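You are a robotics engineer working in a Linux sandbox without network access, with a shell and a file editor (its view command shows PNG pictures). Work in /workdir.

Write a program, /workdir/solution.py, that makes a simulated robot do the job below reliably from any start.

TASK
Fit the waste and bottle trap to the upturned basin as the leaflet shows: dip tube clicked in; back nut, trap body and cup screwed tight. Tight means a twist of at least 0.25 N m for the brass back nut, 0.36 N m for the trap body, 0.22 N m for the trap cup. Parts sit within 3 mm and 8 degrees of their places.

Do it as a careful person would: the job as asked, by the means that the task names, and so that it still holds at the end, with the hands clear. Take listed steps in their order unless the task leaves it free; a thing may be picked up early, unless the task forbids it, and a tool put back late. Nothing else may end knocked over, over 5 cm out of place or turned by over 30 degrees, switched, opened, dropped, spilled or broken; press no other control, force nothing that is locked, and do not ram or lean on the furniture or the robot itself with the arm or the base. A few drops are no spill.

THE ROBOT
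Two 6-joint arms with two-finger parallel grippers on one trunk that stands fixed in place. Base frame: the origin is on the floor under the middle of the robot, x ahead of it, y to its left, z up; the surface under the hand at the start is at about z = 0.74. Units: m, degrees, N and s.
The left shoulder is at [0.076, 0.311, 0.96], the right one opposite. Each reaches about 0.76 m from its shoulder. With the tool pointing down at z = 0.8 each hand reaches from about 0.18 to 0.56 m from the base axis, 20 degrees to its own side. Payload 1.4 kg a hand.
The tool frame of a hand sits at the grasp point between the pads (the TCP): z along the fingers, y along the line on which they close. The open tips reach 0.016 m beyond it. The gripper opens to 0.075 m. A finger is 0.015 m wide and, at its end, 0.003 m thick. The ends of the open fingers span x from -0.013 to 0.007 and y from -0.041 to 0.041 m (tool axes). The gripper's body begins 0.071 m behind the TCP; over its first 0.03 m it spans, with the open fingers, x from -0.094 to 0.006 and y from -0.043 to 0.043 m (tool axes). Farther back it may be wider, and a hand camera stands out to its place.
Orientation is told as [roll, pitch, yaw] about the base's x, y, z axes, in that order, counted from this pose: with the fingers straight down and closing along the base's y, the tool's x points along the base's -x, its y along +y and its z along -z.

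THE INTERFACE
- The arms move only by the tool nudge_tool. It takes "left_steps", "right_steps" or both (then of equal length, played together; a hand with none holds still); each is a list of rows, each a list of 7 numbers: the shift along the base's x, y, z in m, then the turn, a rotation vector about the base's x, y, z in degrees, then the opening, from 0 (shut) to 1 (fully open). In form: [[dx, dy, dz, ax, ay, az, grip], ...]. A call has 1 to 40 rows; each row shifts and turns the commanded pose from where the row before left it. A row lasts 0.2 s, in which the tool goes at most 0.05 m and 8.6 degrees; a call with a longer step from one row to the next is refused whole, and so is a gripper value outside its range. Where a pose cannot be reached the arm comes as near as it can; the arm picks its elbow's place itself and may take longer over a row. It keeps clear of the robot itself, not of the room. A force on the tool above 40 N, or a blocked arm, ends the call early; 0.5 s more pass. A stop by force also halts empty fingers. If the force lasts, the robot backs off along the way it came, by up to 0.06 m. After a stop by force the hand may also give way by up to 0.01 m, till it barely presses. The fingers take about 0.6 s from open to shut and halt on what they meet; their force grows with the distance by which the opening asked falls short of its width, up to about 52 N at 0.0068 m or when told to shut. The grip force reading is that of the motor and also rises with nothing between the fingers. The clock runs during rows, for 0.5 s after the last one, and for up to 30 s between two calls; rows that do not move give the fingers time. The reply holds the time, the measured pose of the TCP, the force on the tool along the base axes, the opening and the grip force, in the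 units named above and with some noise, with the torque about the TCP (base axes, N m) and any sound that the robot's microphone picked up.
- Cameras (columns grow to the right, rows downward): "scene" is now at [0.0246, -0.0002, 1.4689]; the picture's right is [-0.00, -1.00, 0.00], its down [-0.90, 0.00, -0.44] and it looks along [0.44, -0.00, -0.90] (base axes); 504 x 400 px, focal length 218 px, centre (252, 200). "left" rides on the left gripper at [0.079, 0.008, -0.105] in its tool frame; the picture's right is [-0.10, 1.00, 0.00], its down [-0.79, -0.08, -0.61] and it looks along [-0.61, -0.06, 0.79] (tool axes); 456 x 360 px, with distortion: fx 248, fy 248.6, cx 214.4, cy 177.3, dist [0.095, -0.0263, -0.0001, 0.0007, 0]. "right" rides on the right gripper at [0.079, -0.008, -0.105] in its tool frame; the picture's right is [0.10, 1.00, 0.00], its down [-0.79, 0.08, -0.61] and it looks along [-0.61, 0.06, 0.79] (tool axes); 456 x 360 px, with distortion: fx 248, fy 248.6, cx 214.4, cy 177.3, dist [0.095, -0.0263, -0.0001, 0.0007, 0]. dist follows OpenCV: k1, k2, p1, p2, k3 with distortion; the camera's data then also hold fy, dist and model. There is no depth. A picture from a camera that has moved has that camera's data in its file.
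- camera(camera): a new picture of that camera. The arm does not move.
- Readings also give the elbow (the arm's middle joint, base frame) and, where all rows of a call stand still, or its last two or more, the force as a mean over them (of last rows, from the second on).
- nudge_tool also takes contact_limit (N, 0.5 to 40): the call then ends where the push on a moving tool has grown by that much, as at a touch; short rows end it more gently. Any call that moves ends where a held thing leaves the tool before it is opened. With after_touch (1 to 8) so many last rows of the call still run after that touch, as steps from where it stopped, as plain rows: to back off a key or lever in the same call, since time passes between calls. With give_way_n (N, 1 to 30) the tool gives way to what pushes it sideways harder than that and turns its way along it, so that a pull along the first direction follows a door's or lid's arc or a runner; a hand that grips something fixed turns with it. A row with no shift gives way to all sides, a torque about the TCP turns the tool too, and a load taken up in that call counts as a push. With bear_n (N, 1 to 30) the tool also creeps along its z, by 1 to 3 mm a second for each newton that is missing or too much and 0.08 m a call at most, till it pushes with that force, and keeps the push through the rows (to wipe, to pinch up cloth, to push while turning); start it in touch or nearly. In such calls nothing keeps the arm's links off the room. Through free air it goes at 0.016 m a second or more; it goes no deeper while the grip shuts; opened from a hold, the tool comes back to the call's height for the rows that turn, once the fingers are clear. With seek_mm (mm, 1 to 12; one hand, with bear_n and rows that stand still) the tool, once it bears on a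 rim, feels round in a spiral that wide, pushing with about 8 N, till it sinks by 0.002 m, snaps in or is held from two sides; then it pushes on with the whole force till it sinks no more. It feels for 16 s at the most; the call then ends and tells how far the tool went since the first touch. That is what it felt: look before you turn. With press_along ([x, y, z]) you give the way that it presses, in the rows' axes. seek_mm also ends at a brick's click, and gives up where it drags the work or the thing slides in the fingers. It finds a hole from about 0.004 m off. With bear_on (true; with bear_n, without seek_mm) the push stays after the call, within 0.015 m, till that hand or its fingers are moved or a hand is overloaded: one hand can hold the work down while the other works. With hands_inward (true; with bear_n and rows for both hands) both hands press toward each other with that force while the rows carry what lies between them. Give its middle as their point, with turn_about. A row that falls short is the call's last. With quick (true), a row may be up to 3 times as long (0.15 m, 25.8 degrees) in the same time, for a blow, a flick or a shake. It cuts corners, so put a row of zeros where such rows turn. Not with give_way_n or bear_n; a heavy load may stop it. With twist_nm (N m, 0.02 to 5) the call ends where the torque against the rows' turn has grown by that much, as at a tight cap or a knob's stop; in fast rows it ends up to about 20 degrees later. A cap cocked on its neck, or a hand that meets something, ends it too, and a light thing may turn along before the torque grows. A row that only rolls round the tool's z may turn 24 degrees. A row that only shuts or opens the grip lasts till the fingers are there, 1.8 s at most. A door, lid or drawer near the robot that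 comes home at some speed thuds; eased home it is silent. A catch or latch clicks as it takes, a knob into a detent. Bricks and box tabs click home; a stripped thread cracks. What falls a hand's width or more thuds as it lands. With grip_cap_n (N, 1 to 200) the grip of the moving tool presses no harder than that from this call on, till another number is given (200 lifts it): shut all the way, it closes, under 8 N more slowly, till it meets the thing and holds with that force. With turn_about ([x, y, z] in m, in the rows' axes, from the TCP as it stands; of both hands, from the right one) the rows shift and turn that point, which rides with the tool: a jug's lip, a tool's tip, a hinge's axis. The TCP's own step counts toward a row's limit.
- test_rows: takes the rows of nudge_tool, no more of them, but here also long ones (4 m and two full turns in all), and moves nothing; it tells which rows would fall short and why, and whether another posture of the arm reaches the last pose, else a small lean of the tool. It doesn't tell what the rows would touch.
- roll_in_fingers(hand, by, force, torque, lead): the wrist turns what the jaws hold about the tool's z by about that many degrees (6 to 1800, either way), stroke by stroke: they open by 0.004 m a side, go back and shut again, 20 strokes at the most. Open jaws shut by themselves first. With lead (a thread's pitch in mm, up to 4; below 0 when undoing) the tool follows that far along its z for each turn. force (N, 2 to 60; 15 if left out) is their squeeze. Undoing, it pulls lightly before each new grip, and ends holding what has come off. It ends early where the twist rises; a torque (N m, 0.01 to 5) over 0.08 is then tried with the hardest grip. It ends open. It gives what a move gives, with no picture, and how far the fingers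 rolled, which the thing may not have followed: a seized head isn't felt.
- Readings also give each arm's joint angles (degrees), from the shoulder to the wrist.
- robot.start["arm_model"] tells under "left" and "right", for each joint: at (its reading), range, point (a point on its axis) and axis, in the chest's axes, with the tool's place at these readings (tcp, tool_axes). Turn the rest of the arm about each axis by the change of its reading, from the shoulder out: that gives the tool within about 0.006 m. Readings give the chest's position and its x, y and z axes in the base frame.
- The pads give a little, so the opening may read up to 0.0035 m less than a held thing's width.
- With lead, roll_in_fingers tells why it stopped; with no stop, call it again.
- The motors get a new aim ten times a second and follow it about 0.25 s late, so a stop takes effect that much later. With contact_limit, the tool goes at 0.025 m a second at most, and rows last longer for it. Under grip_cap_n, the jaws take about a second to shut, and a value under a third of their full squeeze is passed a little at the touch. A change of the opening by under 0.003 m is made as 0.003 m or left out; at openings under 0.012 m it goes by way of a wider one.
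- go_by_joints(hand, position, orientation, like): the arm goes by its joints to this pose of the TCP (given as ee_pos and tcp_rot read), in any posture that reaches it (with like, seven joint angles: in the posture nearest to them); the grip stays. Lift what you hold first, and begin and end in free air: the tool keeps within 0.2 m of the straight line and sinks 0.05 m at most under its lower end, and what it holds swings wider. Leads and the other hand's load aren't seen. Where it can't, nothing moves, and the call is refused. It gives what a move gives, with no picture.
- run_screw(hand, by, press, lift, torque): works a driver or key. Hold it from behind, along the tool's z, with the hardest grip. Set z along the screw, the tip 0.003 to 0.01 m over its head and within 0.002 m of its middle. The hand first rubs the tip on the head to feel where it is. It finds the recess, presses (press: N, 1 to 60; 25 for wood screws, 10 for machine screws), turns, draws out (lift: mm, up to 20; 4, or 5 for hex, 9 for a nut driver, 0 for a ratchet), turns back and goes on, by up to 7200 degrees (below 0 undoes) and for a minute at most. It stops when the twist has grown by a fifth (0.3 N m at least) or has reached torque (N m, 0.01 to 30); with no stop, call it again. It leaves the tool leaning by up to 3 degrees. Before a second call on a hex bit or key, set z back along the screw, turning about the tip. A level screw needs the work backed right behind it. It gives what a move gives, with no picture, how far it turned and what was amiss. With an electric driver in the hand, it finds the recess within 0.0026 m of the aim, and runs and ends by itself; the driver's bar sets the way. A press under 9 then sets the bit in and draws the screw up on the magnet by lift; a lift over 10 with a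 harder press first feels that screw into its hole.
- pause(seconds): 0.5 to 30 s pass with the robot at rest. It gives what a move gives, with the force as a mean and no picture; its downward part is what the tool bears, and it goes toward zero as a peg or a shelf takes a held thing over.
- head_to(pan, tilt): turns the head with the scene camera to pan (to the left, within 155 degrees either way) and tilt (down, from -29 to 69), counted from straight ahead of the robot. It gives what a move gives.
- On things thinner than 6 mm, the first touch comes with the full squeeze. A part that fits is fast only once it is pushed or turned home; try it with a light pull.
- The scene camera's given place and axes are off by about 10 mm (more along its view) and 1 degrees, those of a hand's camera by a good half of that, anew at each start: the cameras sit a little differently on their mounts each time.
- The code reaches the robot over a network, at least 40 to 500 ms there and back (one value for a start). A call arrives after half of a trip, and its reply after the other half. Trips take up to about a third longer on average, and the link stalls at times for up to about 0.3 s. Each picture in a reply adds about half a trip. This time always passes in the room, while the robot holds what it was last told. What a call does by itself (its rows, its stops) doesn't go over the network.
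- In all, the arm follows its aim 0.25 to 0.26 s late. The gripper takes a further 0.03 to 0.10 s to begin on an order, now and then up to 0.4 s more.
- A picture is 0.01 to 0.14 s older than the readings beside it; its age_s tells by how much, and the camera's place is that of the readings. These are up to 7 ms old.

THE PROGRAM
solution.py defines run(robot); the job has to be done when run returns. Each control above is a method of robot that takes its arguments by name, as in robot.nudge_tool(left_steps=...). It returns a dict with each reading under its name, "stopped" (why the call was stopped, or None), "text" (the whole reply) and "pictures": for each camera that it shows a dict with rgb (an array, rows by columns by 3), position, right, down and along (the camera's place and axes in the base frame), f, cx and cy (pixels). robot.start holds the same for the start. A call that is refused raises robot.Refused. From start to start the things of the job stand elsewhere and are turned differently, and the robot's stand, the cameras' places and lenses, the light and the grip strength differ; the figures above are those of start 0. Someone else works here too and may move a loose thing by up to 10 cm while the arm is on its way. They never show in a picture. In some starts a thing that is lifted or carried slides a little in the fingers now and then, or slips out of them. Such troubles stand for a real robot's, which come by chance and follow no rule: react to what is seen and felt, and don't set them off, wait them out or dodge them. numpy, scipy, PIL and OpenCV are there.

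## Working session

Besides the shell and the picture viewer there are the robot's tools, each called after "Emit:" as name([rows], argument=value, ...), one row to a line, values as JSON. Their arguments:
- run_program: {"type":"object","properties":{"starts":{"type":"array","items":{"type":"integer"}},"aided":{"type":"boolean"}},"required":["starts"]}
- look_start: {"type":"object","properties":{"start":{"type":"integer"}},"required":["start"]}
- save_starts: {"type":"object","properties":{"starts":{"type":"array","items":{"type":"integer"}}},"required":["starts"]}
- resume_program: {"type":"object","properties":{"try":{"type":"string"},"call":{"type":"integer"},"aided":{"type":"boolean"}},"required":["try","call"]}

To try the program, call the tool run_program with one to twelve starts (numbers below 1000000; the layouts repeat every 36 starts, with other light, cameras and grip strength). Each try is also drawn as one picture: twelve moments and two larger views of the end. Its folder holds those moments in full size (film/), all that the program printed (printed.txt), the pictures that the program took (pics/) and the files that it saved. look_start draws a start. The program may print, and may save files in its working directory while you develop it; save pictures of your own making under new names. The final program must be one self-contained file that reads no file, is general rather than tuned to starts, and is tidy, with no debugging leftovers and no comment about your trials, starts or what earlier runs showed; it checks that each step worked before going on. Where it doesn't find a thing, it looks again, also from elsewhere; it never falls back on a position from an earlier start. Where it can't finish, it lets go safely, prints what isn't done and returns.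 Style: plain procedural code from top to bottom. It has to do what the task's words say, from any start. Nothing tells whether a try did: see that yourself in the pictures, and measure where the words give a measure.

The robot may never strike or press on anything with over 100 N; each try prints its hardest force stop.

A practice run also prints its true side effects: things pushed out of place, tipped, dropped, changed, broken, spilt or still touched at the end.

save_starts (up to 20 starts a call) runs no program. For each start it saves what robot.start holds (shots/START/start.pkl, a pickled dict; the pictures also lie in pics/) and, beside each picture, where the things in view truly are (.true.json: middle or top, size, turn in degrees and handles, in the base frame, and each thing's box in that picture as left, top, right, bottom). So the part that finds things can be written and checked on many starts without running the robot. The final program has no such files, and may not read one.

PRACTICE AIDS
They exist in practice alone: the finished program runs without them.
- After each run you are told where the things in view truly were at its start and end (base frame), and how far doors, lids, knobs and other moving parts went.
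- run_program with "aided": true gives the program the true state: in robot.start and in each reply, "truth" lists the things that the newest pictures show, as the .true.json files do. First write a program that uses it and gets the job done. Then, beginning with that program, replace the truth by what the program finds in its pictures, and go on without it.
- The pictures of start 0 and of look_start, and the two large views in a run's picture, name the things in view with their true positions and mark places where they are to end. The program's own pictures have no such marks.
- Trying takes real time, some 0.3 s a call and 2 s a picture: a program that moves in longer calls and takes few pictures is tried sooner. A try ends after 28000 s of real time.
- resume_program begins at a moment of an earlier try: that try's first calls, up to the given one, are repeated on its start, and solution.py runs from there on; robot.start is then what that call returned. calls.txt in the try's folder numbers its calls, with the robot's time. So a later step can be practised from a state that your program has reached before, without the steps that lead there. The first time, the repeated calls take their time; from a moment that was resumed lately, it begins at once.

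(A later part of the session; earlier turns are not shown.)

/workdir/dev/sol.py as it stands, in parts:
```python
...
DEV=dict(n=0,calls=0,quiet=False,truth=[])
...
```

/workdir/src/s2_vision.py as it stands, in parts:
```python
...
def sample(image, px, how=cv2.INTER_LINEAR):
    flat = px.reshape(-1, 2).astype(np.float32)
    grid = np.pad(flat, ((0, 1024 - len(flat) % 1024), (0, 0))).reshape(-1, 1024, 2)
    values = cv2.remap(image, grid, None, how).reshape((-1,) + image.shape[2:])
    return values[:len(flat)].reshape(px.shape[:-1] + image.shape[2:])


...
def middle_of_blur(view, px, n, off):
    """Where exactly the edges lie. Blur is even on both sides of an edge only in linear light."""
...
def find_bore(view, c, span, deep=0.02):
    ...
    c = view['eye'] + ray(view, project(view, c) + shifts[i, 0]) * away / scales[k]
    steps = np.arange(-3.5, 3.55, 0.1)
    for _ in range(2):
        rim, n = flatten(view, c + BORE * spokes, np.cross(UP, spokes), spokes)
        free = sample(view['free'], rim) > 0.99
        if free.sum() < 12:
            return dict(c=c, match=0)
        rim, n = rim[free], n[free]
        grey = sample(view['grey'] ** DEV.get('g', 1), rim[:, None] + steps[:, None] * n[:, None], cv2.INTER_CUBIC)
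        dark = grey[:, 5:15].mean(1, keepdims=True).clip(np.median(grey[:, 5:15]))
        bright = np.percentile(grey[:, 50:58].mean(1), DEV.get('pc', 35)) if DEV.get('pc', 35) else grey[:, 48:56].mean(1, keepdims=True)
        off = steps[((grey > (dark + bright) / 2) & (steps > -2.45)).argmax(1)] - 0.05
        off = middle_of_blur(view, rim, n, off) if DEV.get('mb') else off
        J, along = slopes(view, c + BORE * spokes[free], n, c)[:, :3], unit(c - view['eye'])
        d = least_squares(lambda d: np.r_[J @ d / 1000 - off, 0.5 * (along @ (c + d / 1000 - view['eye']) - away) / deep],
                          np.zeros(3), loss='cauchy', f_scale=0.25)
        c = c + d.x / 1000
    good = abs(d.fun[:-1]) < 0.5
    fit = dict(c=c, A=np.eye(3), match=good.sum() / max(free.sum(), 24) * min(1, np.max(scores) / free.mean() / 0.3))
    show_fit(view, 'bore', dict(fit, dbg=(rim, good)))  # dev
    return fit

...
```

```bash
cd /workdir; cat src/s5_grasp.py src/s6_handle.py
```

```text
# ---------------------------------------------------------------- choosing a grasp

ACROSS = dict(rubber=0.059, white=0.059, red=0.04, blue=0.06, collar=0.058, nut=0.053, body=0.052, tube=0.032, cup=0.06)
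SQUEEZED = dict(rubber=0.046, red=0.024, blue=0.038)  # soft rings are held by pressing them oval
PAST_RAILS = 0.029  # fingers that reach down beside the rails shut no farther
FORCE = dict.fromkeys(ACROSS, 15) | dict(nut=20, body=30, tube=20)
# heights over a part's foot: of the pinch, and of the fingertips with the best choice first
PINCH = dict(rubber=0.003, white=0.0015, red=0.0015, blue=0.002, collar=0.012, nut=0.0075, body=0.065, tube=0.066, cup=0.028)
TIPS = dict(rubber=(-0.005, -0.002, 0.001), white=(-0.005, -0.002, 0.0005), red=(-0.005, -0.002, 0.0005), blue=(-0.005, -0.002, 0.0005),
            collar=(0.005,), nut=(0.003,), body=(0.0595,), tube=(0.058,), cup=(0.018,))
# heights of a part's foot: on its seat, and level with the top of what is fitted before it
SEAT = {'first rubber': 0.81, 'collar': 0.816, 'second rubber': 0.836, 'white': 0.8418, 'nut': 0.8445, 'red': 0.8693,
        'body': 0.8595, 'tube': 0.876, 'blue': 0.9178, 'cup': 0.921}
TOP = dict.fromkeys(SEAT, WASTE_TOP) | dict(tube=0.93, blue=0.956, cup=0.956)
HEADING = 20  # degrees from the arm's bearing at which parts are set on the waste
BLADE_EDGE = np.array([(x, 0, z) for z in np.arange(16, -17, -2)
                       for x in (7, np.interp(z, [-16, -8, 0, 8, 16], [-29, -24, -19, -12, -6]))]) / 1000


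def pinch_pose(name, foot, heading, tilt, tips):
    """Tool poses round an upright part, with the fingertips that far above its foot."""
    R, t = tilted(heading, tilt), np.radians(tilt) + 0 * np.asarray(heading)
    x = 0.0055 * np.sin(t)
    z = (0.0165 * np.cos(t) + 0.0068 * abs(np.sin(t)) - PINCH[name] + tips - x * np.sin(t)) / np.cos(t)
    return foot + UP * PINCH[name] - apply(R, np.stack([x, 0 * x, z], -1)), R


def upright_grasps(name, c, A):
    """Tool poses, the width they close on, their style, their cost, and the part's pose as it goes with them."""
    headings = np.arange(30, 360, 60) if name == 'nut' else np.arange(0, 360, 10)
    heading, tilt, choice, short = combine(headings, [*range(-40, 51, 5), 53, 56], range(len(TIPS[name])), (0, 0.006))
    p, R = pinch_pose(name, -short[:, None] * yawed(heading)[..., 0], heading, tilt, np.take(TIPS[name], choice.astype(int)))
    turned = A @ yawed(heading * (not SYMMETRY[name]))
    return (c + p @ A.T, A @ R, np.full(len(p), ACROSS[name]), tilt + 1000 * choice, 4 * choice + 1500 * short,
            np.tile(c, (len(p), 1)), turned)


def end_grasps(c, A, end, inward, across, length):
    """Like upright_grasps, for one end of a part on its side: the fingers lean toward the part and roll round it."""
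    lean, roll, flip = combine([0, 15, 30, 40, 50, 58], range(-48, 49, 12), (0, 1))
    inward = unit(at_height(inward, 0))
    R = tilted(yaw_of(inward) + 180 * flip, lean * (1 - 2 * flip))
    edge = BLADE_EDGE @ np.swapaxes(R, 1, 2)
    rise = -0.008 - edge[..., 2].min(1)
    reach = np.where(edge[..., 2] + rise[:, None] < 0.014, edge @ inward, -1).max(1)
    rolled = turn(np.radians(roll)[:, None] * inward)
    p = end + apply(rolled, rise[:, None] * UP + (length - reach)[:, None] * inward)
    return (p, rolled @ R, np.full(len(p), across), lean + 100 * flip + 1e6 * (end @ [1, 2, 0]), (roll / 15) ** 2 + abs(lean - 40) / 20 + flip / 10,
            np.tile(c, (len(p), 1)), np.tile(A, (len(p), 1, 1)))


def part_ends(name, c, A):
    """The ends by which a part on its side can be taken; the first one lets it be stood up."""
    axis, top = A[:, 2], c + A[:, 2] * HEIGHT[name]
    if name == 'body':
        return [(c, A, top, -axis, 0.052, 0.0105), (c, A, c, axis, 0.054, 0.017),
                (c, A, c + A @ [0.058, 0, 0.039] + UP * 0.002, -A[:, 0], 0.035, 0.02)]
    other_way = [(top, A * [-1, 1, -1], c, axis, ACROSS[name], 0.028)] if name == 'tube' else []
    return [(c, A, top, -axis, ACROSS[name], 0.028), *other_way]


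def lying_grasps(name, c, A):
    return [np.concatenate(v) for v in zip(*[end_grasps(*end) for end in part_ends(name, c, A)])]


def opening_for(across):
    return min(OPEN, across + 0.017)


def posture_cost(hand, p, R, rises=(0, 0.045)):
    free = np.min([ease(hand, p + UP * rise, R) for rise in rises], 0)
    return np.where(free > 1, 0.5 * (10 - free).clip(0), np.inf)


def room_cost(hand, key, p, R, across):
    """What it costs in lack of room to have the open and the shut fingers at these poses."""
    qs, cost = solve(hand, p, R), np.zeros(len(p))
    for size in np.unique(across):
        these = across == size
        near, ground = room(hand, qs[these], hand_points(opening_for(size)))
        shut = hand_points(max(SQUEEZED.get(kind(key), size - 0.002), PAST_RAILS + 0.002))
        ground = np.minimum(ground, gap_to_ground(in_room(shut[shut[:, 3] == 0], p[these], R[these])).min(1))
        arm = np.minimum(*room(hand, qs[these], shut[shut[:, 3] > 0], [key]))
        cost[these] = 2000 * (0.005 - near).clip(0) + 3000 * (0.002 - ground).clip(0) + 300 * (0.012 - arm).clip(0)
    return cost


def grasps(hand, key):
    """The best grasp of each style by which a hand can take a part where it is."""
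    name, (c, A) = kind(key), S['things'][key]
    options = (lying_grasps if is_lying(A) else upright_grasps)(name, c, A)
    cost = options[4] + posture_cost(hand, *options[:2])
    p, R, across, style, _, c, A, cost = [v[np.isfinite(cost)] for v in (*options, cost)]
    if not len(p):
        return []
    cost += room_cost(hand, key, p, R, across) + 0.01 * abs(wrap(heading_of(R) - bearing(hand, p)))
    best = [np.flatnonzero(style == s)[cost[style == s].argmin()] for s in np.unique(style)]
    return [dict(hand=hand, cost=cost[i], across=across[i], part=(c[i], A[i]), hold=((c[i] - p[i]) @ R[i], R[i].T @ A[i]))
            for i in best]


def tool_at(hold, c, A):
    """The tool pose at which a part that is held like this has the pose (c, A)."""
    R = A @ hold[1].T
    return c - R @ hold[0], R


def tool_over(hold, foot, heading):
    """The tool pose with this heading at which the held part stands upright at foot."""
    up = hold[1][:, 2]
    R = tilted(heading, np.degrees(np.arctan2(-up[0], -up[2])))
    R = turn(np.cross(R @ up, UP)) @ R
    return foot - R @ hold[0], R


def fitting_cost(hand, key, hold):
    """How awkward it is to set a part on the waste when it is held like this."""
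    axis = S['things']['waste'][0]
    p, R = tool_over(hold, at_height(axis, SEAT[key]), bearing(hand, axis) + HEADING + np.array([10, 0, -20]))
    tilt = np.degrees(np.arctan2(-hold[1][0, 2], -hold[1][2, 2]))
    return 2 * posture_cost(hand, p, R, (0, TOP[key] + 0.04 - SEAT[key])).max() + ((tilt - 15) / 10) ** 2


def best_tilts(key):
    """For each hand, the cost and the tilt of the grasp that would suit the waste best."""
    name, best = kind(key), {}
    for hand in SIDE:
        holds = [(tilt, *pinch_pose(name, np.zeros(3), 0, tilt, TIPS[name][0])) for tilt in range(0, 56, 5)]
        best[hand] = min((fitting_cost(hand, key, (-p @ R, R.T)), tilt) for tilt, p, R in holds)
    return best


def free_spots(key):
    """Places where a part can be put down, and how much each lacks in room."""
    X = GRID[::5, ::5].reshape(-1, 3)
    c, A = S['board']
    gap = np.min([gap_to_things(X + UP * 0.005, [key]), on_grid(S['edge'], X) + 0.015,
                  np.linalg.norm((abs((X - c) @ A)[:, :2] - BOARD).clip(0), axis=1)], 0)
    wanted = 0.095 if kind(key) in ('body', 'collar', 'tube') else 0.075
    return X[gap > wanted - 0.035], 250 * (wanted - gap[gap > wanted - 0.035]).clip(0)


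def spread(spots, cost, count):
    """The cheapest spots that are not too near each other, with their costs."""
    cost, chosen = cost.copy(), []
    while np.isfinite(cost).any() and len(chosen) < count:
        chosen.append((spots[cost.argmin()], cost.min()))
        cost[apart(spots, chosen[-1][0]) < 0.05] = np.inf
    return chosen


def destinations(key):
    """Poses on the table from which a part would be easy to go on with, and their costs."""
    name, (c, A), (spots, cost) = kind(key), S['things'][key], free_spots(key)
    cost, Y = cost + 4 * apart(spots, c), yawed(np.arange(0, 360, 15))
    onward = np.min([awkward + posture_cost(hand, *pinch_pose(name, spots, bearing(hand, spots), tilt, TIPS[name][-1]))
                     + 20 * abs(apart(spots, SHOULDER[hand]) - 0.33 - 0.003 * tilt)
                     for hand, (awkward, tilt) in best_tilts(key).items()], 0)
    drop = UP * max(0, 0.001 - TIPS[name][0])
    poses = [(spot + drop, A1, total) for spot, total in spread(spots, cost + onward.clip(0, 60), 40) for A1 in Y]
    if is_lying(A):
        c0, A0 = lying_at(name, np.zeros(3), 0)
        p0, R0, _, _, usual, _, _ = end_grasps(*part_ends(name, c0, A0)[0])
        p0, R0 = p0[usual.argmin()], R0[usual.argmin()]
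        reach = np.min([abs(apart(spots, shoulder) - 0.45) for shoulder in SHOULDER.values()], 0)
        for spot, total in spread(spots, cost + 40 * reach, 20):
            spot = at_height(spot, 0)
            onward = np.min([posture_cost(hand, spot + Y @ p0, Y @ R0) + abs(wrap(heading_of(Y @ R0) - bearing(hand, spot))) / 10
                             for hand in SIDE], 0)
            poses += zip(spot + Y @ c0, Y @ A0, total + onward + 25)
    return [np.array(v) for v in zip(*poses)]


def plan_shift(key, options):
    """The best of these grasps for moving a part to a better place, with that place: (cost, grasp, c, A)."""
    poses, moves = destinations(key), []
    for grasp in sorted(options, key=lambda g: g['cost'])[:50] if poses else ():
        hand, (c, A, cost) = grasp['hand'], poses
        if moves and grasp['cost'] + cost.min() > min(move[0] for move in moves):
            break
        p, R = tool_at(grasp['hold'], c, A)
        cost = cost + posture_cost(hand, p, R) + 100 * (R[:, 2, 2] + 0.5).clip(0) + 0.01 * abs(wrap(heading_of(R) - bearing(hand, p)))
        best = np.argsort(cost)[:40]
        best = best[np.isfinite(cost[best])]
        if len(best):
            parked = S['things'].pop(key)
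            total = grasp['cost'] + cost[best] + room_cost(hand, key, p[best], R[best], np.full(len(best), grasp['across']))
            S['things'][key] = parked
            moves.append((total.min(), grasp, c[best[total.argmin()]], A[best[total.argmin()]]))
    return min(moves, key=lambda move: move[0], default=(np.inf, None, None, None))


def plan_move(key):
    """How to take a part, and where to put it down first if it can't go straight to the waste."""
    options = [grasp for hand in SIDE for grasp in grasps(hand, key)]
    lying = is_lying(S['things'][key][1])
    direct = [(g['cost'] + fitting_cost(g['hand'], key, g['hold']), g) for g in options if not lying]
    cost, grasp = min(direct, key=lambda d: d[0], default=(np.inf, None))
    place = None
    if cost > 15:
        shifted = plan_shift(key, options)
        if shifted[0] + 15 < cost:
            cost, grasp, *place = shifted
    if cost > 150:
        raise RuntimeError(f'the {key} is out of reach')
    R = tool_at(grasp['hold'], *grasp['part'])[1]  # dev
    say(' plan', key, grasp['hand'], 'cost %.0f/%.0f tilt %.0f hd %.0f' % (cost, grasp['cost'], lean_of(R[:, 2]) * np.sign(-R[2, 0]), wrap(heading_of(R) - bearing(grasp['hand'], grasp['part'][0]))), *(['->', mm(place[0][:2]), 'lying' if is_lying(place[1]) else 'up'] if place else []))  # dev
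    return grasp, place
# ---------------------------------------------------------------- taking and putting down

def held_shape(hand):
    name = kind(S['held'][hand][0])
    oval = name in SQUEEZED and width(hand) < ACROSS[name] - 0.005
    flat = (width(hand) + (-0.0006 if name == 'red' else 0.0005)) / ACROSS[name] if oval else 1
    return [dict(s, oval=np.array([1 + 0.35 * (1 - flat), flat, 1])) for s in SHAPE[name]]


def held_pose(hand):
    (p, R), (_, c, A) = pose(hand), S['held'][hand]
    return p + R @ c, R @ A


def check_held(hand, view=None):
    """See how the part sits in the fingers. Gives by how many degrees it has tipped in them."""
    key, c, A = S['held'][hand]
    name, view = kind(key), view or look(hand)
    p, R = view['p'], view['R']
    own = dict(view, eye=(view['eye'] - p) @ R, axes=view['axes'] @ R)
    others = [(shape, (c1 - p) @ R, R.T @ A1) for shape, c1, A1 in stack() if apart(c1, p) < 0.05]
    pad = np.array([0, 0, 0.01])
    for tips, span in (((0,), 0.006), ((0, -12, 12, -25, 25, -40, 40), 0.018)):
        poses = [(pad + Y @ (c - pad), Y @ A) for Y in turn(np.radians(tips)[:, None] * [0, 1, 0])]
        fit = locate(own, name, poses, span, ([0.004, 0.0008, 0.004], [1.5, 5, 3]), others, (0.97, 1, 1.03), held_shape(hand))
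        if fit['match'] > 0.5:
            break
    seen = fit['match'] > 0.3 and colour_fits(own, name, fit)
    tipped = np.degrees(np.arccos(min(1, fit['A'][:, 2] @ A[:, 2])))
    say('  held', view['n'], '%.2f' % fit['match'], mm(fit['c'] - c), 'tip %.1f w %.1f' % (tipped, width(hand) * 1e3), '' if seen else fit.get('dbg2', 'unseen'))  # dev
    if width(hand) < S['across'] - 0.006 and not (seen and name in SQUEEZED):
        S['lost at'] = held_pose(hand)[0]
        del S['held'][hand]
        raise RuntimeError(f'the {key} slipped out of the fingers')
    if seen:
        S['held'][hand] = key, fit['c'], fit['A']
    return tipped * seen


def close_on(hand, key, across, least=0.0):
    """Shut the fingers on a part, and note how it is held."""
    name, (p, R) = kind(key), pose(hand)
    opening = max(SQUEEZED[name], least) if name in SQUEEZED else 0
    reached = set_grip(hand, opening, FORCE[name], 6)
    if min(abs(reached - across), abs(reached - (opening or across))) > 0.0045:
        say('  bad width', width(hand))  # dev
        set_grip(hand, opening_for(across))
        return False
    c, A = S['things'].pop(key)
    if name in SQUEEZED:
        A = A @ yawed(yaw_of(A.T @ R[:, 1]) - 90)
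    S['held'][hand], S['across'] = (key, (c - p) @ R, R.T @ A), across
    return True


def let_go(hand, rise):
    key = S['held'][hand][0]
    S['things'][key] = held_pose(hand)
    del S['held'][hand]
    set_grip(hand, opening_for(S['across']))
    S['touched'] += 1
    if rise:
        lift(hand, rise)


def reach_over(key):
    """Plan a move and bring the hand over the part, till the part is seen where the plan took it to be."""
    for _ in range(5):
        if key not in S['things']:
            find_again(key, S['lost at'])
        grasp, place = plan_move(key)
        hand, (c, A) = grasp['hand'], grasp['part']
        S['things'][key], S['visit'] = (c, A), S['visit'] + 1
        S['grip'][hand] = opening_for(grasp['across']) / OPEN
        p, R = tool_at(grasp['hold'], c, A)
        back = at_height(unit(at_height(R[:, 0], 0)) * np.array([0.025, 0.012, 0])[:, None], 0.045)
        move_to(hand, p + back[(ease(hand, p + back, np.tile(R, (3, 1, 1))).clip(None, 3)).argmax()], R)
        if not sight(look(hand), key, 0.03):
            S['lost at'] = S['things'].pop(key)[0]
        elif apart(S['things'][key][0], c) < 0.012 and np.linalg.norm(turn_of(S['things'][key][1] @ A.T)) < 0.2:
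            return grasp, place
    raise RuntimeError(f'the {key} does not stay where it is seen')


def pick(key, grasp):
    hand, name = grasp['hand'], kind(key)
    straight = 0.025 if is_lying(S['things'][key][1]) else HEIGHT[name] - TIPS[name][0]
    p, R = tool_at(grasp['hold'], *S['things'][key])
    bias = stroke(hand, p + UP * 0.015, R, p, max(0, straight - 0.015))
    if not sight(look(hand), key, 0.01):
        lift(hand, 0.04)
        raise RuntimeError(f'the {key} is no longer under the hand')
    p, R = tool_at(grasp['hold'], *S['things'][key])
    fingers = in_room(finger_points(grasp['across']), p, R)
    touch = min(gap_to_ground(fingers).min(), distance(SHAPE['basin'], *S['things']['basin'], fingers).min()) < 0.0015
    come_to(hand, p + UP * 0.003 * touch, R, p, straight, 0.6 * bias, 0.0014)
    if touch:
        spiral(hand, 0, 0.0045)
    if not close_on(hand, key, grasp['across'], 0 if touch else PAST_RAILS):
        lift(hand, 0.05)
        raise RuntimeError(f'the fingers missed the {key}')
    _, c, A = S['held'][hand]
    S['held'][hand] = key, c + [0, grasp['hold'][0][1] - c[1], 0], A
    if name == 'red' and not touch:
        go(hand, p + UP * 0.009, R, step=0.005, rest=0)
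        set_grip(hand, SQUEEZED[name], FORCE[name])
    over_stack = (TOP[key] + 0.02 - (p + R @ c)[2]) * (apart(p, on_axis(0)) < 0.05)
    go(hand, p + UP * max(0.05, over_stack), R, step=0.007)
    check_held(hand)


def put_down(hand, c, A):
    key = S['held'][hand][0]
    p, R = tool_at(S['held'][hand][1:], c, A)
    move_to(hand, p + UP * 0.045, R)
    check_held(hand)
    p, R = tool_at(S['held'][hand][1:], c, A)
    come_to(hand, p + UP * 0.004, R, c, 0, 0.6 * stroke(hand, p + UP * 0.016, R, c), 0.0025)
    spiral(hand, 0, 0.0055)
    let_go(hand, 0.05)
    S['things'][key] = laid_flat(kind(key), *S['things'][key])


def set_aside(hand):
    """Put what a hand holds down on a free spot."""
    key, c, A = S['held'][hand]
    S['things'][key] = held_pose(hand)[0], np.eye(3)
    _, grasp, *place = plan_shift(key, [dict(hand=hand, cost=0, across=S['across'], hold=(c, A))])
    del S['things'][key]
    if not grasp:
        raise RuntimeError(f'there is no room to put the {key} down')
    put_down(hand, *place)


def sits_firmly(hand):
    """Whether a part is still deep and straight enough in the fingers to be fitted."""
    key, c, A = S['held'][hand]
    height, tips = HEIGHT[kind(key)], ((finger_points(width(hand))[:, :3] - c) @ A[:, 2]).min()
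    return height - tips > min(0.005, height / 2) and fitting_cost(hand, key, (c, A)) < 100


def take(key):
    """Get a part into a hand that can fit it, standing it up or passing it over on the way. Gives that hand."""
    for _ in range(5):
        grasp, place = reach_over(key)
        pick(key, grasp)
        if not place:
            return grasp['hand']
        put_down(grasp['hand'], *place)
    raise RuntimeError(f'no good grasp of the {key} was found')


def look_for(key, place, span=0.1):
    """Look round a place on the table, and on the basin if that is near."""
    name, view, basin = kind(key), view_of(place, 0.28), on_axis(SEAT['first rubber'])
    if view and recognise(view, {key: ways_to_rest(name, place, True)}, span):
        return True
    on_basin = [(c + UP * (basin[2] - 0.006 - TABLE), A) for c, A in ways_to_rest(name, basin, True)]
    view = apart(place, basin) < 0.2 and view_of(basin, 0.26)
    return view and recognise(view, {key: on_basin}, 0.1)


def find_again(key, last):
    """Look for a part on the waste and round its last place, then where the head sees something, then everywhere."""
    say(' find again', key)  # dev
    S['visit'] += 1
    if last is not None:
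        last, on_board = at_height(last, TABLE), level_at(last) == RAIL_TOP
        for side in (50, -45, 0) if apart(last, on_axis(0)) < 0.06 else ():
            view = look_at(nearer_hands(last)[0], on_axis(TOP[key]), 0.16, side, 45)
            if view and recognise(view, {key: ways_to_hang(key)}, 0.025):
                return
        if not on_board and look_for(key, last):
            return
    overview()
    if last is not None and on_board:
        S['things'][key] = at_height(last, RAIL_TOP), np.eye(3)
        moved = follow_board()
        last = S['things'].pop(key)[0]
        if look_for(key, last, 0.04 if moved else 0.1):
            return
    everywhere = sorted(GRID[25:150:35, 60:-60:40].reshape(-1, 3), key=lambda p: apart(p, on_axis(0) if last is None else last))
    for place in likely_places()[:5] + everywhere:
        if look_for(key, place):
            return
    raise RuntimeError(f'the {key} was not found')
```

```bash
cd /workdir; cat src/s7_fit.py src/s9_run.py
```

```text
# ---------------------------------------------------------------- fitting

SHOULDER_TOP = 0.856  # where the waste's wide thread begins
THREAD_START = dict(nut=0.8545, body=0.8685, cup=0.93)
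PITCH = 0.0024
TIGHT = dict(nut=0.25, body=0.36, cup=0.22)
TWIST_AIM = dict(nut=0.5, body=0.6, cup=0.42)


def sight_stack(view, span):
    """Find the waste's axis again: by its bore, or by the trap body once that is on."""
    if 'body' not in S['fitted']:
        return sight_waste(view, span)
    fit = locate(view, 'body', [S['things']['body']], span, (0.015, [2, 2, 5]), stack('body'))
    say('  stack', view['n'], '%.2f' % fit['match'], mm(fit['c'] - S['things']['body'][0]), 'lean %.1f' % lean_of(fit['A'][:, 2]))  # dev
    if fit['match'] < 0.35 or fit['seen'] < 40:
        return False
    note_axis(view, fit['c'] + fit['A'][:, 2] * 0.06, SEAT['body'] + 0.06, fit['match'] + 0.3, fit['A'][:, 2])
    return True


def find_stack_again(hand):
    say(' find stack again')  # dev
    for reach, side in ((0.26, 0), (0.26, 50), (0.3, -50)):
        view = look_at(hand, S['things']['waste'][0], reach, side, 30)
        if view and sight_stack(without_load(view), 0.12):
            return
    raise RuntimeError('the waste was not found again')


def without_load(view):
    if view['hand'] not in S['held']:
        return view
    _, c, A = S['held'][view['hand']]
    covered = shadow(view, held_shape(view['hand']), view['p'] + view['R'] @ c, view['R'] @ A)
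    return dict(view, free=view['free'] * (1 - cv2.dilate(covered, np.ones((5, 5)))))


def viewpoint(hand, heading):
    """A pose close over the stack from which the camera sees its top past the held part."""
    key, c, A = S['held'][hand]
    shifts = np.stack(combine(np.arange(-0.07, 0.021, 0.01), np.arange(-0.06, 0.061, 0.015), np.arange(0.024, 0.07, 0.01)), 1)
    p, R = tool_over((c, A), on_axis(TOP[key]) + shifts @ yawed(heading).T, heading)
    R, spokes = np.tile(R, (len(p), 1, 1)), yawed(np.arange(0, 360, 30))[..., 0]
    rims = [(0.029, 0.93), (0.029, 0.9)] if 'body' in S['fitted'] else [(0.017, WASTE_TOP)]
    target = (np.vstack([on_axis(z) + r * spokes for r, z in rims]) - p[:, None]) @ R[0]
    eye, axes = S['mount'][hand]
    sight_lines = eye + (target - eye)[..., None, :] * np.linspace(0.3, 0.98, 50)[:, None]
    hidden = distance(held_shape(hand), c, A, sight_lines).min(-1) < 0.002
    v = (target - eye) @ axes.T
    hidden |= (v[..., 1] / v[..., 2] < -0.62) | (abs(target[..., 1]) > width(hand) / 2) & (v[..., 1] / v[..., 2] > -0.15)
    slant = lean_of(unit(target.mean(1) - eye) @ R[0].T)
    cost = 20 * hidden.mean(1) + 30 * np.linalg.norm(shifts, axis=1) + 0.15 * (slant - 52).clip(0)
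    best = (cost + posture_cost(hand, p, R, (0,))).argmin()
    say('    viewpoint', mm(shifts[best]), 'hidden %.2f slant %.0f' % (hidden[best].mean(), slant[best])) if key in ('body', 'tube', 'blue', 'cup') else None  # dev
    return p[best], R[best]


def aim(hand):
    """Hold the part over the stack and see both in one picture. Gives the heading at which to set it on."""
    for _ in range(5):
        before = S['things']['waste'][0]
        heading = bearing(hand, before) + HEADING
        move_to(hand, *viewpoint(hand, heading))
        view = look(hand)
        tipped = check_held(hand, view)
        if not sits_firmly(hand):
            raise RuntimeError(f'the {S["held"][hand][0]} has slid in the fingers')
        if not sight_stack(without_load(view), 0.025):
            find_stack_again(hand)
        elif apart(before, S['things']['waste'][0]) < 0.008 and tipped < 8:
            return heading
    raise RuntimeError('the waste does not stay where it is seen')


def tips_below(hand):
    """How far the fingertips reach below the foot of the part they hold."""
    tips = in_room(finger_points(width(hand)), *pose(hand))[:, 2].min()
    return max(0, held_pose(hand)[0][2] - tips)


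def over_axis(hand, heading, height, inward=0.0):
    """The tool pose and the point at which the held part's foot is on the axis at this height.

    After a miss it is a little nearer or farther: that is what a picture tells least well.
    """
    inward += (0, -0.002, 0.002, 0, -0.0035, 0.0035)[S['misses'] % 6]
    foot = on_axis(height) - inward * yawed(heading)[:, 0]
    return *tool_over(S['held'][hand][1:], foot, heading), foot


def line_up(hand, heading, height, straight=0.0, inward=0.0):
    p, R, foot = over_axis(hand, heading, height, inward)
    come_to(hand, p, R, foot, straight, 0.6 * stroke(hand, p + UP * 0.009, R, foot, max(0, straight - 0.009)), 0.0008)
    spy(hand, 'lined')  # dev


def missed(how):
    S['misses'] += 1
    raise RuntimeError(how)


def lower(hand, depth, degrees=10):
    """Carry the held part down the axis; where it does not go, take it back up."""
    spiral(hand, degrees, depth)
    say('    lowered, held up %.1f w %.1f' % (held_up_by(hand) * 1e3, width(hand) * 1e3))  # dev
    if held_up_by(hand) > 0.0035:
        missed(f'the {S["held"][hand][0]} does not go down')


def round_out(hand, depth):
    """Lower a ring that is pressed oval till what it goes over has made it round."""
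    lower(hand, depth, 5)
    if width(hand) < 0.054:
        missed(f'the {S["held"][hand][0]} did not go over')


def slide_on(hand, key):
    """Washers and the collar are carried all the way down: dropped, they would jam."""
    name = kind(key)
    heading, under = aim(hand), tips_below(hand)
    line_up(hand, heading, WASTE_TOP + under + 0.003)
    (round_out if name in SQUEEZED else lower)(hand, under + 0.012)
    lower(hand, WASTE_TOP - 0.009 - SHOULDER_TOP + 0.007)
    if check_held(hand) > 10:
        missed(f'the {key} caught on the waste')
    spiral(hand, 10, max(0, held_pose(hand)[0][2] - tips_below(hand) - on_axis(SEAT[key] + 0.001)[2]))
    spy(hand, 'down')  # dev
    let_go(hand, 0.07)


def lay_red(hand):
    """The red washer is laid on the waste's top, then pushed to the middle with the fingers."""
    heading = aim(hand)
    _, c, A = S['held'][hand]
    tilt = np.degrees(np.arctan2(-A[0, 2], -A[2, 2]))
    line_up(hand, heading, WASTE_TOP + tips_below(hand) + 0.004)
    spiral(hand, 0, 0.0035)
    let_go(hand, 0.01)
    centre_red(hand, tilt)


def centre_red(hand, tilt):
    S['grip'][hand], foot = 0.062 / OPEN, on_axis(SEAT['red'])
    spy(hand, 'red', 'red')  # dev
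    for side in (1, -1):
        headings = bearing(hand, foot) + side * np.arange(45, 0, -5)
        p, R = pinch_pose('red', foot, headings, tilt, -0.005)
        best = (posture_cost(hand, p, R, (0, 0.03)).clip(0, 99) + np.arange(len(p)) / 2).argmin()
        go(hand, p[best] + UP * 0.03, R[best])
        come_to(hand, p[best], R[best], foot, 0.008, 0.6 * stroke(hand, p[best] + UP * 0.012, R[best], foot), 0.0015)
        set_grip(hand, 0, 6, 8)
        set_grip(hand, 0.062)
        lift(hand, 0.03)


def click_tube(hand):
    line_up(hand, aim(hand), SEAT['tube'] + 0.013, 0.042)
    lower(hand, 0.01)
    set_grip(hand, 0, 35)
    for force in (14, 20, 26, 32):
        spiral(hand, 0, 0.001, force)
        say('    push', force, S['reply'][hand + '_contact_force'], '%.1f' % (held_up_by(hand) * 1e3), mm(held_pose(hand)[0] - on_axis(SEAT['tube'])))  # dev
        if 'snap' in S['heard'] or 'click' in S['heard']:
            spiral(hand, 0, -0.002)
            return let_go(hand, 0.05)
    spiral(hand, 0, -0.002)
    missed('the tube did not click in')


def seat_blue(hand):
    """The blue ring goes over the tube, which makes it round, and then over the body's upper thread.

    It would fall out of the fingers if it were taken off the tube again, so all further strokes are short.
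    """
    heading, under = aim(hand), tips_below(hand)
    line_up(hand, heading, TOP['blue'] + under + 0.003)
    round_out(hand, under + 0.016)
    set_grip(hand, SQUEEZED['blue'], 45)
    for misses in range(12):
        S['misses'], view = misses, look(hand)
        check_held(hand, view)
        sight_stack(without_load(view), 0.006)
        height = TOP['tube'] + np.clip(tips_below(hand) + 0.001, 0.004, 0.008)
        come_to(hand, *over_axis(hand, heading, height, 0.001), 0, S['line']['bias'], 0.0008, 0.2)
        spy(hand, 'lined')  # dev
        spiral(hand, 12, height - SEAT['blue'] - 0.002)
        spy(hand, 'blue %.1f' % (held_up_by(hand) * 1e3))  # dev
        if held_up_by(hand) < 0.004 and check_held(hand) < 8:
            return let_go(hand, 0.06)
        spiral(hand, -12, SEAT['blue'] + 0.002 - height)
    raise RuntimeError('the blue ring does not go over the thread')


def start_thread(hand, key):
    """Set a threaded part on its thread and turn it, pressing, till a light pull does not lift it."""
    heading = aim(hand)
    height = WASTE_TOP + 0.003 if key != 'cup' else THREAD_START[key] + 0.004
    line_up(hand, heading, height, 0.01 * (key == 'cup'))
    spiral(hand, 12, height - THREAD_START[key] + 0.001, 2)
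    spy(hand, 'on %.1f' % (held_up_by(hand) * 1e3))  # dev
    line, turns = S['line'], np.arange(5, 66, 5)
    spiral(hand, turns[:max(1, np.cumprod(ease(hand, *helix(line['p'], line['R'], line['axis'], -turns, 0 * turns)) > 4).sum())][-1], 0.0005, 5)
    spy(hand, 'turned')  # dev
    down = pose(hand)[0][2]
    spiral(hand, 0, -0.012)
    check_held(hand)
    say('    pulled up %.1f' % ((pose(hand)[0][2] - down) * 1e3))  # dev
    if pose(hand)[0][2] - down > 0.0045:
        missed(f'the {key} did not catch its thread')
    S['foot'] = THREAD_START[key] - 0.0005
    spiral(hand, 0, 0.01)
    let_go(hand, 0.04)
    S['things'][key] = on_axis(S['foot']), yawed(yaw_of(S['things'][key][1][:, 0]))


def screwing_posture(key):
    """The hand and tilt that give long strokes round the axis, with the first and the last heading."""
    foot, found = on_axis(SEAT[key]), []
    for hand in SIDE:
        headings = bearing(hand, foot) + np.arange(85, -86, -5)
        for tilt in range(5, 56, 5):
            p, R = pinch_pose(key, foot, headings, tilt, TIPS[key][0])
            good = np.min([ease(hand, p + UP * rise, R) for rise in (0, 0.045)], 0) > 5
            good &= room(hand, solve(hand, p, R), hand_points(OPEN), [key, 'waste', *S['fitted']])[0] > 0.012
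            first, last = 17 - np.cumprod(good[17::-1]).sum() + 1, 17 + np.cumprod(good[17:]).sum() - 1
            span = headings[first] - headings[last]
            if span >= 75:
                cost = (150 - min(span, 150)) / 12 + ((tilt - 15) / 10) ** 2 + 2 * (hand not in S['out'])
                degrees = (120 if span >= 135 else 60) if key == 'nut' else min(120, span - 20)
                end = (headings[first] + headings[last] - degrees) / 2 + min(5, (span - degrees) / 2 - 2)
                found.append((cost, hand, tilt, end + degrees, end))
    if not found:
        raise RuntimeError(f'no hand can turn the {key}')
    say(' screwing', key, '%.1f %s tilt %d from %d to %d' % min(found))  # dev
    return min(found)[1:]


def sight_screwed(view, key):
    """Follow a part that is on its thread: where its axis is, and how it is turned. Gives how much higher it is seen."""
    if key == 'nut' and not sight_waste(view, 0.012):
        return None
    view, (c, A) = placed(view), S['things'][key]
    poses = [(on_axis(S['foot']), A @ yawed(yaw)) for yaw in ((0, -15, 15) if SYMMETRY[key] else (0,))]
    fit = locate(view, key, poses, 0.012, (0.004, [1, 1, 6]), stack(), (0.97, 1, 1.03))
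    off = fit['c'] - on_axis(S['foot'])
    say('    sight', view['n'], '%.2f' % fit['match'], mm(off), 'z %.1f' % (S['foot'] * 1e3), true_rel(key, c[2]), np.degrees(S['line']['bias']).round(1)) if DEV.get('offs') or fit['match'] < 0.4 or np.linalg.norm(off) > 0.003 else None  # dev
    if fit['match'] < 0.3:
        return None
    if key != 'nut':
        note_axis(view, middle_of(key, fit['c'], fit['A']), S['foot'] + HEIGHT[key] / 2, fit['match'] + 0.2)
    S['things'][key] = on_axis(S['foot']), yawed(yaw_of(fit['A'][:, 0]))
    return off[2]


def regrasp(hand, key, tilt, heading, bias):
    """Come down round a part on the axis and shut the fingers on it."""
    for _ in range(4):
        c = S['things'][key][0]
        p, R = pinch_pose(key, c, heading, tilt, TIPS[key][0] + 0.001)
        come_to(hand, p, R, c, HEIGHT[key] - TIPS[key][0], bias, 0.0018)
        bias = S['line']['bias']
        if sight_screwed(look(hand), key) is None:
            lift(hand, 0.05)
            find_stack_again(hand)
            S['things'][key] = on_axis(S['foot']), S['things'][key][1]
        elif np.linalg.norm((S['things'][key][0] - c) * [1, 1, 2]) < 0.003:
            S['line'].update(axis=S['things'][key][0], p=p + S['things'][key][0] - c)
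            if close_on(hand, key, ACROSS[key]):
                return bias
    raise RuntimeError(f'the fingers keep missing the {key}')


def tighten(hand, key, free):
    """Inch on while the twist rises. free is what it reads on the running thread."""
    set_grip(hand, 0, 45)
    twists = []
    for step in range(12):
        spiral(hand, 2.5, 0)
        twists.append(twist(hand) - free)
        if twists[-1] > TWIST_AIM[key] or step >= 5 and twists[-1] < 0.15:
            break
    say('    twist', 'free %.2f' % free, *['%.2f' % t for t in twists])  # dev
    return twists[-1] > 1.4 * TIGHT[key]


def screw(key):
    hand, tilt, first, last = screwing_posture(key)
    S['grip'][hand], bias, free, turned = opening_for(ACROSS[key]) / OPEN, None, [], 0
    while turned < 6 * 360:
        c, A = S['things'][key]
        heading = first - ((first + 10 - yaw_of(A[:, 0]) - 30) % 60 - 10) * (key == 'nut')
        p, R = pinch_pose(key, c, heading, tilt, TIPS[key][0])
        if bias is None:
            move_to(hand, p + UP * 0.04, R)
            sight_screwed(look(hand), key)
            p, R = pinch_pose(key, S['things'][key][0], heading, tilt, TIPS[key][0])
            bias = 0.6 * stroke(hand, p + UP * 0.015, R, c)
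        else:
            back = np.linspace(0, 1, 16)[1:]
            follow(hand, solve(hand, *helix(*pose(hand), c, back * (heading - heading_of(pose(hand)[1])), (back * 0.08).clip(0, 0.02))), rest=0)
        bias = regrasp(hand, key, tilt, heading, bias)
        c, A = held_pose(hand)
        began = heading_of(pose(hand)[1])
        through = spiral(hand, heading - last, PITCH * (heading - last) / 360, twist_nm=0.3, rest=2)
        rest = np.median(free) if free else 0.1
        tight = (not through or twist(hand) > rest + 0.15) and tighten(hand, key, rest)
        free += [twist(hand)] * through
        degrees = wrap(began - heading_of(pose(hand)[1]))
        turned += max(degrees, 20)
        let_go(hand, 0)
        S['foot'] = max(SEAT[key], S['foot'] - PITCH * degrees / 360)
        S['things'][key] = on_axis(S['foot']), yawed(yaw_of(A[:, 0]) - degrees)
        if tight:
            say('  tight after %d z %.1f' % (turned, c[2] * 1e3), 'free', *['%.2f' % f for f in free])  # dev
            return lift(hand, 0.05)
    S['foot'], S['lost at'] = None, S['things'].pop(key)[0]
    raise RuntimeError(f'the {key} does not come tight')


def seated(key):
    """Look whether a part sits in its place."""
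    name, foot = kind(key), on_axis(SEAT[key])
    poses = [(foot, yawed(yaw)) for yaw in range(0, SYMMETRY[name] or 1, 15)]
    for hand, side in zip(sorted(S['out']) * 3, (50, -45, 0)):
        view = look_at(hand, foot + UP * HEIGHT[name], 0.15, side, 50)
        if not view:
            continue
        fit = locate(view, name, poses, 0.012, (0.008, 5), stack(), (0.96, 1, 1.04))
        if key not in ('body', 'cup') and sight_stack(view, 0.015):
            fit['c'] = placed(view)['p'] + placed(view)['R'] @ view['R'].T @ (fit['c'] - view['p'])
        off = fit['c'] - on_axis(SEAT[key])
        good = fit['match'] > 0.3 and colour_fits(view, name, fit) and abs(off[2]) < 0.004 and lean_of(fit['A'][:, 2]) < 8
        say(' seated', key, view['n'], good, '%.2f' % fit['match'], mm(off), 'lean %.1f' % lean_of(fit['A'][:, 2]), true_rel(name, SEAT[key]), fit.get('dbg2') if not good else '')  # dev
        if good:
            S['things'][key] = on_axis(SEAT[key]), yawed(yaw_of(fit['A'][:, 0]))
            return True
    return False
# ---------------------------------------------------------------- the job

def begin(robot):
    S.clear()
    S.update({'robot': robot, 'reply': robot.start, 'out': set(SIDE), 'sent': {}, 'lead': {}, 'grip': {}, 'mount': {},
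              'told mount': {}, 'errors': {hand: 0 * ERROR_SCALE for hand in SIDE}, 'head shift': np.zeros(3),
              'sightings': [], 'visit': 0, 'touched': 0, 'surveyed': False, 'things': {}, 'held': {}, 'fitted': [],
              'foot': None, 'lost at': None, 'board': (UP * 0.5, np.eye(3)),
              'clutter': [(np.zeros(GRID.shape[:2]), WASTE_TOP)]})
    for hand in SIDE:
        view, (p, R) = make_view(robot.start['pictures'][hand]), read_pose(hand)
        S['sent'][hand], S['lead'][hand], S['grip'][hand] = (p, R), np.zeros(6), 1.0
        S['told mount'][hand] = (view['eye'] - p) @ R, view['axes'] @ R
        S['mount'][hand] = find_mount(hand, [view])


def stand_back(key):
    """Get the hands off the work. A part that is not on its thread stays in the fingers."""
    for hand in sorted(S['out']):
        if hand not in S['held']:
            set_grip(hand, max(0.068, width(hand)))
        elif S['foot']:
            let_go(hand, 0)
        X = in_room(load_points(hand), *pose(hand))
        top = np.where(apart(X, on_axis(0)) < 0.06, TOP[key] + HEIGHT[kind(key)] * (hand not in S['held']), TABLE + 0.03)
        lift(hand, max(0.005, (top + 0.02 - X[:, 2]).max()))


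def set_on(hand, key):
    if key in THREAD_START:
        start_thread(hand, key)
    elif key == 'red':
        lay_red(hand)
    elif key == 'tube':
        click_tube(hand)
    elif key == 'blue':
        seat_blue(hand)
    else:
        slide_on(hand, key)


def try_part(key, attempt):
    """One attempt at a part, from wherever the last one left it. True once it is seen in its place."""
    if attempt:
        stand_back(key)
    for hand in list(S['held']):
        check_held(hand)
        if not sits_firmly(hand) or attempt % 4 == 0:
            set_aside(hand)
    dropped_on = attempt and not S['held'] and key not in S['things'] and apart(S['lost at'], on_axis(0)) < 0.03
    if dropped_on and key not in ('tube', *THREAD_START) and seated(key):
        return True
    if not S['foot']:
        set_on(next(iter(S['held']), None) or take(key), key)
    if key in THREAD_START:
        DEV['screwing'] = True  # dev
        screw(key)
        DEV['screwing'] = False  # dev
    if seated(key):
        return True
    S['things'].pop(key, None)
    S['foot'], S['lost at'] = None, on_axis(SEAT[key])
    return False


def fit_part(key):
    S['misses'] = 0
    for attempt in range(12):
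        attempt += DEV.pop('attempt', 0)  # dev
        try:
            if try_part(key, attempt):
                S['fitted'].append(key)
                S['foot'] = None
                return
        except RuntimeError as trouble:
            say(' TROUBLE', trouble)  # dev
            checkpoint('retry ' + key)  # dev
            if 'was not found' in str(trouble):
                raise
    raise RuntimeError(f'the {key} could not be fitted')


def clear_hands(key):
    """Let go of whatever is still held, and take the arms away."""
    for step in (lambda: stand_back(key), lambda: [set_aside(hand) for hand in list(S['held'])]):
        try:
            step()
        except RuntimeError as trouble:
            print(f'While letting go: {trouble}.')
    for hand in sorted(S['out']):
        park(hand)


def run(robot):
    begin(robot)
    try:
        survey()
        for key in SEAT:
            fit_part(key)
        print('All parts are fitted; the nut, the trap body and the cup are tight.')
    except (RuntimeError, robot.Refused) as trouble:
        left = [key for key in SEAT if key not in S['fitted']]
        print(f'Stopped: {trouble}. Not fitted: {", ".join(left)}.')
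        clear_hands(left[0])
    for hand in sorted(S['out']):
        park(hand)
```

```bash
cd /workdir; cat dev/f4.py; echo ------; cat dev/f3.py; cat build.py dev/ed.py; nproc; free -g | head -2
```

```text
from sol import *
import sys,glob,pickle,re
DEV['quiet']=True
def load(run,n):
    v=load_view(run,n); w=pickle.load(open(glob.glob('/workdir/runs/%s*/v%03d.pkl'%(run,n))[0],'rb'))['width']
    S['reply']={v['hand']+'_grip_width':w}; return v
V=[(1,35,0),(2.2,35,0),(2.2,50,0),(2.2,0,0),(1,0,0),(2.2,35,1)]
rows={}
for R in sorted(glob.glob('/workdir/runs/06[03]*')):
    run=R.split('/')[-1]
    ns=list(map(int,re.findall(r'spy (\d+) lined',open(R+'/log.txt').read())))
    for n in sorted(ns+[n-1 for n in ns]):
        v=load(run+'/../'+run,n); hand=v['hand']
        if hand not in S['held']: continue
        key,c,A=S['held'][hand]; name=kind(key)
        if name not in('white','nut','collar'): continue
        b=np.array(tr('basin')['centre'])*[1,1,0]; hc,hA=v['p']+v['R']@c,v['R']@A
        T=tr(name,hc); t=np.array(T['centre'])-b-yawed(T['yaw'])[:,0]*dict(collar=.0115,body=.0145).get(name,0)
        ft=locate(v,name,[(hc,hA)],0.006,(0.004,3),stack(),(0.97,1,1.03),held_shape(hand))
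        true=middle_of(name,ft['c'],ft['A'])-t+UP*WASTE_TOP; d=unit(true-v['eye']); out=[]
        w=without_load(v)
        for g,pc,mb in V:
            DEV.update(g=g,pc=pc,mb=mb); fb=find_bore(w,S['things']['waste'][0],0.006); out+=[(fb['c']-true)@d*1e3,fb['match']]
        rows.setdefault((name,n in ns),[]).append(out)
for k,r in rows.items():
    r=np.array(r); print(k,len(r),'med',np.median(r[:,::2],0).round(1),'sd',r[:,::2].std(0).round(1),'m',r[:,1::2].mean(0).round(2))
------
from sol import *
import sys,glob,pickle,re
DEV['quiet']=True
def load(run,n):
    v=load_view(run,n); w=pickle.load(open(glob.glob('/workdir/runs/%s*/v%03d.pkl'%(run,n))[0],'rb'))['width']
    S['reply']={v['hand']+'_grip_width':w}; return v
rows={}
for R in sorted(sum([glob.glob('/workdir/runs/%s*'%a) for a in sys.argv[1:]],[])):
    run=R.split('/')[-1]+'/'; run=run[:-1]
    for n in map(int,re.findall(r'spy (\d+) lined',open(R+'/log.txt').read())):
        try: v=load(run+'/../'+run,n)
        except Exception as e: print(e); continue
        hand=v['hand']; key,c,A=S['held'][hand]; name=kind(key)
        b=np.array(tr('basin')['centre'])*[1,1,0]; hc,hA=v['p']+v['R']@c,v['R']@A
        T=tr(name,hc); t=np.array(T['centre'])-b-yawed(T['yaw'])[:,0]*dict(collar=.0115,body=.0145).get(name,0)
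        H=yawed(heading_of(v['R']))
        ft=locate(v,name,[(hc,hA)],0.006,(0.004,3),stack(),(0.97,1,1.03),held_shape(hand))
        if 'body' in S['fitted']:
            fb=locate(without_load(v),'body',[S['things']['body']],0.012,(0.015,[2,2,5]),stack('body')); ref=fb['c']+fb['A'][:,2]*0.06-UP*(SEAT['body']+.06)
        elif name=='body':
            fb=locate(without_load(v),'nut',[S['things']['nut']],0.012,(0.015,[2,2,5]),stack('nut')); ref=fb['c']-UP*SEAT['nut']
        else:
            fb=find_bore(without_load(v),S['things']['waste'][0],0.006); ref=fb['c']-UP*WASTE_TOP
        rows.setdefault(name,[]).append(np.r_[t@H,(middle_of(name,hc,hA)-on_axis(0)-t)@H,(middle_of(name,ft['c'],ft['A'])-ref-t)@H,ft['match']/100,fb['match']/100]*1e3)
pickle.dump(rows,open('rows.pkl','wb'))
for k,r in rows.items():
    r=np.array(r); print('%-6s n%2d'%(k,len(r)),'true',r[:,:2].mean(0).round(1),r[:,:2].std(0).round(1),'state err',r[:,3:6].mean(0).round(1),r[:,3:6].std(0).round(1),'look2',np.median(r[:,6:9],0).round(1),r[:,6:9].std(0).round(1),r[:,9:].mean(0).round(0))
import sys,glob,re
def text(final,tail=None):
    fs=sorted(glob.glob('/workdir/src/s[0-9]*.py')); t='\n\n'.join(open(f).read() for f in fs)
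    if final: return ''.join(l for l in t.splitlines(True) if not l.rstrip().endswith('# dev'))
    return t+'\n\n'+open('/workdir/src/devtools.py').read()+('\n\n'+open(tail).read() if tail else '')
if __name__=='__main__':
    a=sys.argv[1:]
    open('/workdir/solution.py','w').write(text(a==['final'],a[0] if a and a!=['final'] else None))
    open('/workdir/dev/sol.py','w').write(text(False))
def sub(f,a,b,n=1):
    f='/workdir/src/'+f if '/' not in f else f
    s=open(f).read(); assert a in s,(f,a[:80]); open(f,'w').write(s.replace(a,b) if n==0 else s.replace(a,b,n))
def cut(f,name,new):
    """replace a whole top-level def"""
    import re
    f='/workdir/src/'+f.split('/')[-1]; s=open(f).read(); m=re.search(r'^def %s\(.*?(?=^\n\n(?=\S)|\Z)'%name,s,re.S|re.M); assert m,name
    open(f,'w').write(s[:m.start()]+(new.strip('\n')+'\n' if new else '')+s[m.end()+(0 if new else 2):])
2
               total        used        free      shared  buff/cache   available
Mem:               3           0           3           0           0           3
```

```bash
cd /workdir; python3 - <<'E'
import sys; sys.path.insert(0,'dev'); from ed import *
sub('s2_vision.py',"""        grey = sample(view['grey'] ** DEV.get('g', 1), rim[:, None] + steps[:, None] * n[:, None], cv2.INTER_CUBIC)
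        dark = grey[:, 5:15].mean(1, keepdims=True).clip(np.median(grey[:, 5:15]))
        bright = np.percentile(grey[:, 50:58].mean(1), DEV.get('pc', 35)) if DEV.get('pc', 35) else grey[:, 48:56].mean(1, keepdims=True)
""","""        grey = sample(view['grey'] ** 2.2, rim[:, None] + steps[:, None] * n[:, None], cv2.INTER_CUBIC)
        dark = grey[:, 5:15].mean(1, keepdims=True).clip(np.median(grey[:, 5:15]))
        bright = grey[:, 49:57].mean(1, keepdims=True)
        bright = bright.clip(np.percentile(bright, DEV.get('lo',0)), np.percentile(bright, DEV.get('pc',50)))
""")
sub('s2_vision.py',"        off = middle_of_blur(view, rim, n, off) if DEV.get('mb') else off\n","")
s=open('dev/f4.py').read().replace("V=[(1,35,0),(2.2,35,0),(2.2,50,0),(2.2,0,0),(1,0,0),(2.2,35,1)]","V=[(0,100,0),(0,75,0),(0,50,0),(0,35,0),(35,35,0),(20,60,0)]").replace("DEV.update(g=g,","DEV.update(lo=g,")
open('dev/f4.py','w').write(s)
E
python3 build.py; cd dev; time python3 f4.py
```

```text
('collar', False) 7 med [-8.9 -6.1 -5.3 -4.8 -6.4 -6. ] sd [4.7 4.7 4.7 4.6 4.  4.5] m [0.8  0.78 0.78 0.78 0.68 0.76]
('collar', True) 7 med [-2.  -0.9 -0.2  0.1 -0.2 -0.9] sd [11.1 11.3 11.4 11.4 11.7 11.6] m [0.62 0.64 0.63 0.63 0.61 0.61]
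('white', False) 7 med [1.1 1.1 1.1 1.3 1.1 1. ] sd [0.8 0.9 0.8 0.9 0.9 0.9] m [0.94 0.99 0.99 0.99 0.94 0.95]
('white', True) 7 med [1.  1.1 1.  1.1 1.  1. ] sd [0.7 0.7 0.8 0.9 0.9 0.8] m [0.95 0.99 0.99 0.99 0.98 0.98]
('nut', False) 6 med [-1.9 -1.9 -0.8  0.3  0.1 -1.4] sd [3.6 3.6 3.4 2.5 3.1 3.8] m [0.88 0.89 0.9  0.91 0.82 0.86]
('nut', True) 6 med [-4.5 -4.3 -0.1  1.4  1.  -1.3] sd [ 4.9  7.2 11.   3.5  3.8 23.1] m [0.8  0.82 0.78 0.76 0.64 0.65]
real	0m9.612s
user	0m9.589s
sys	0m0.195s
```

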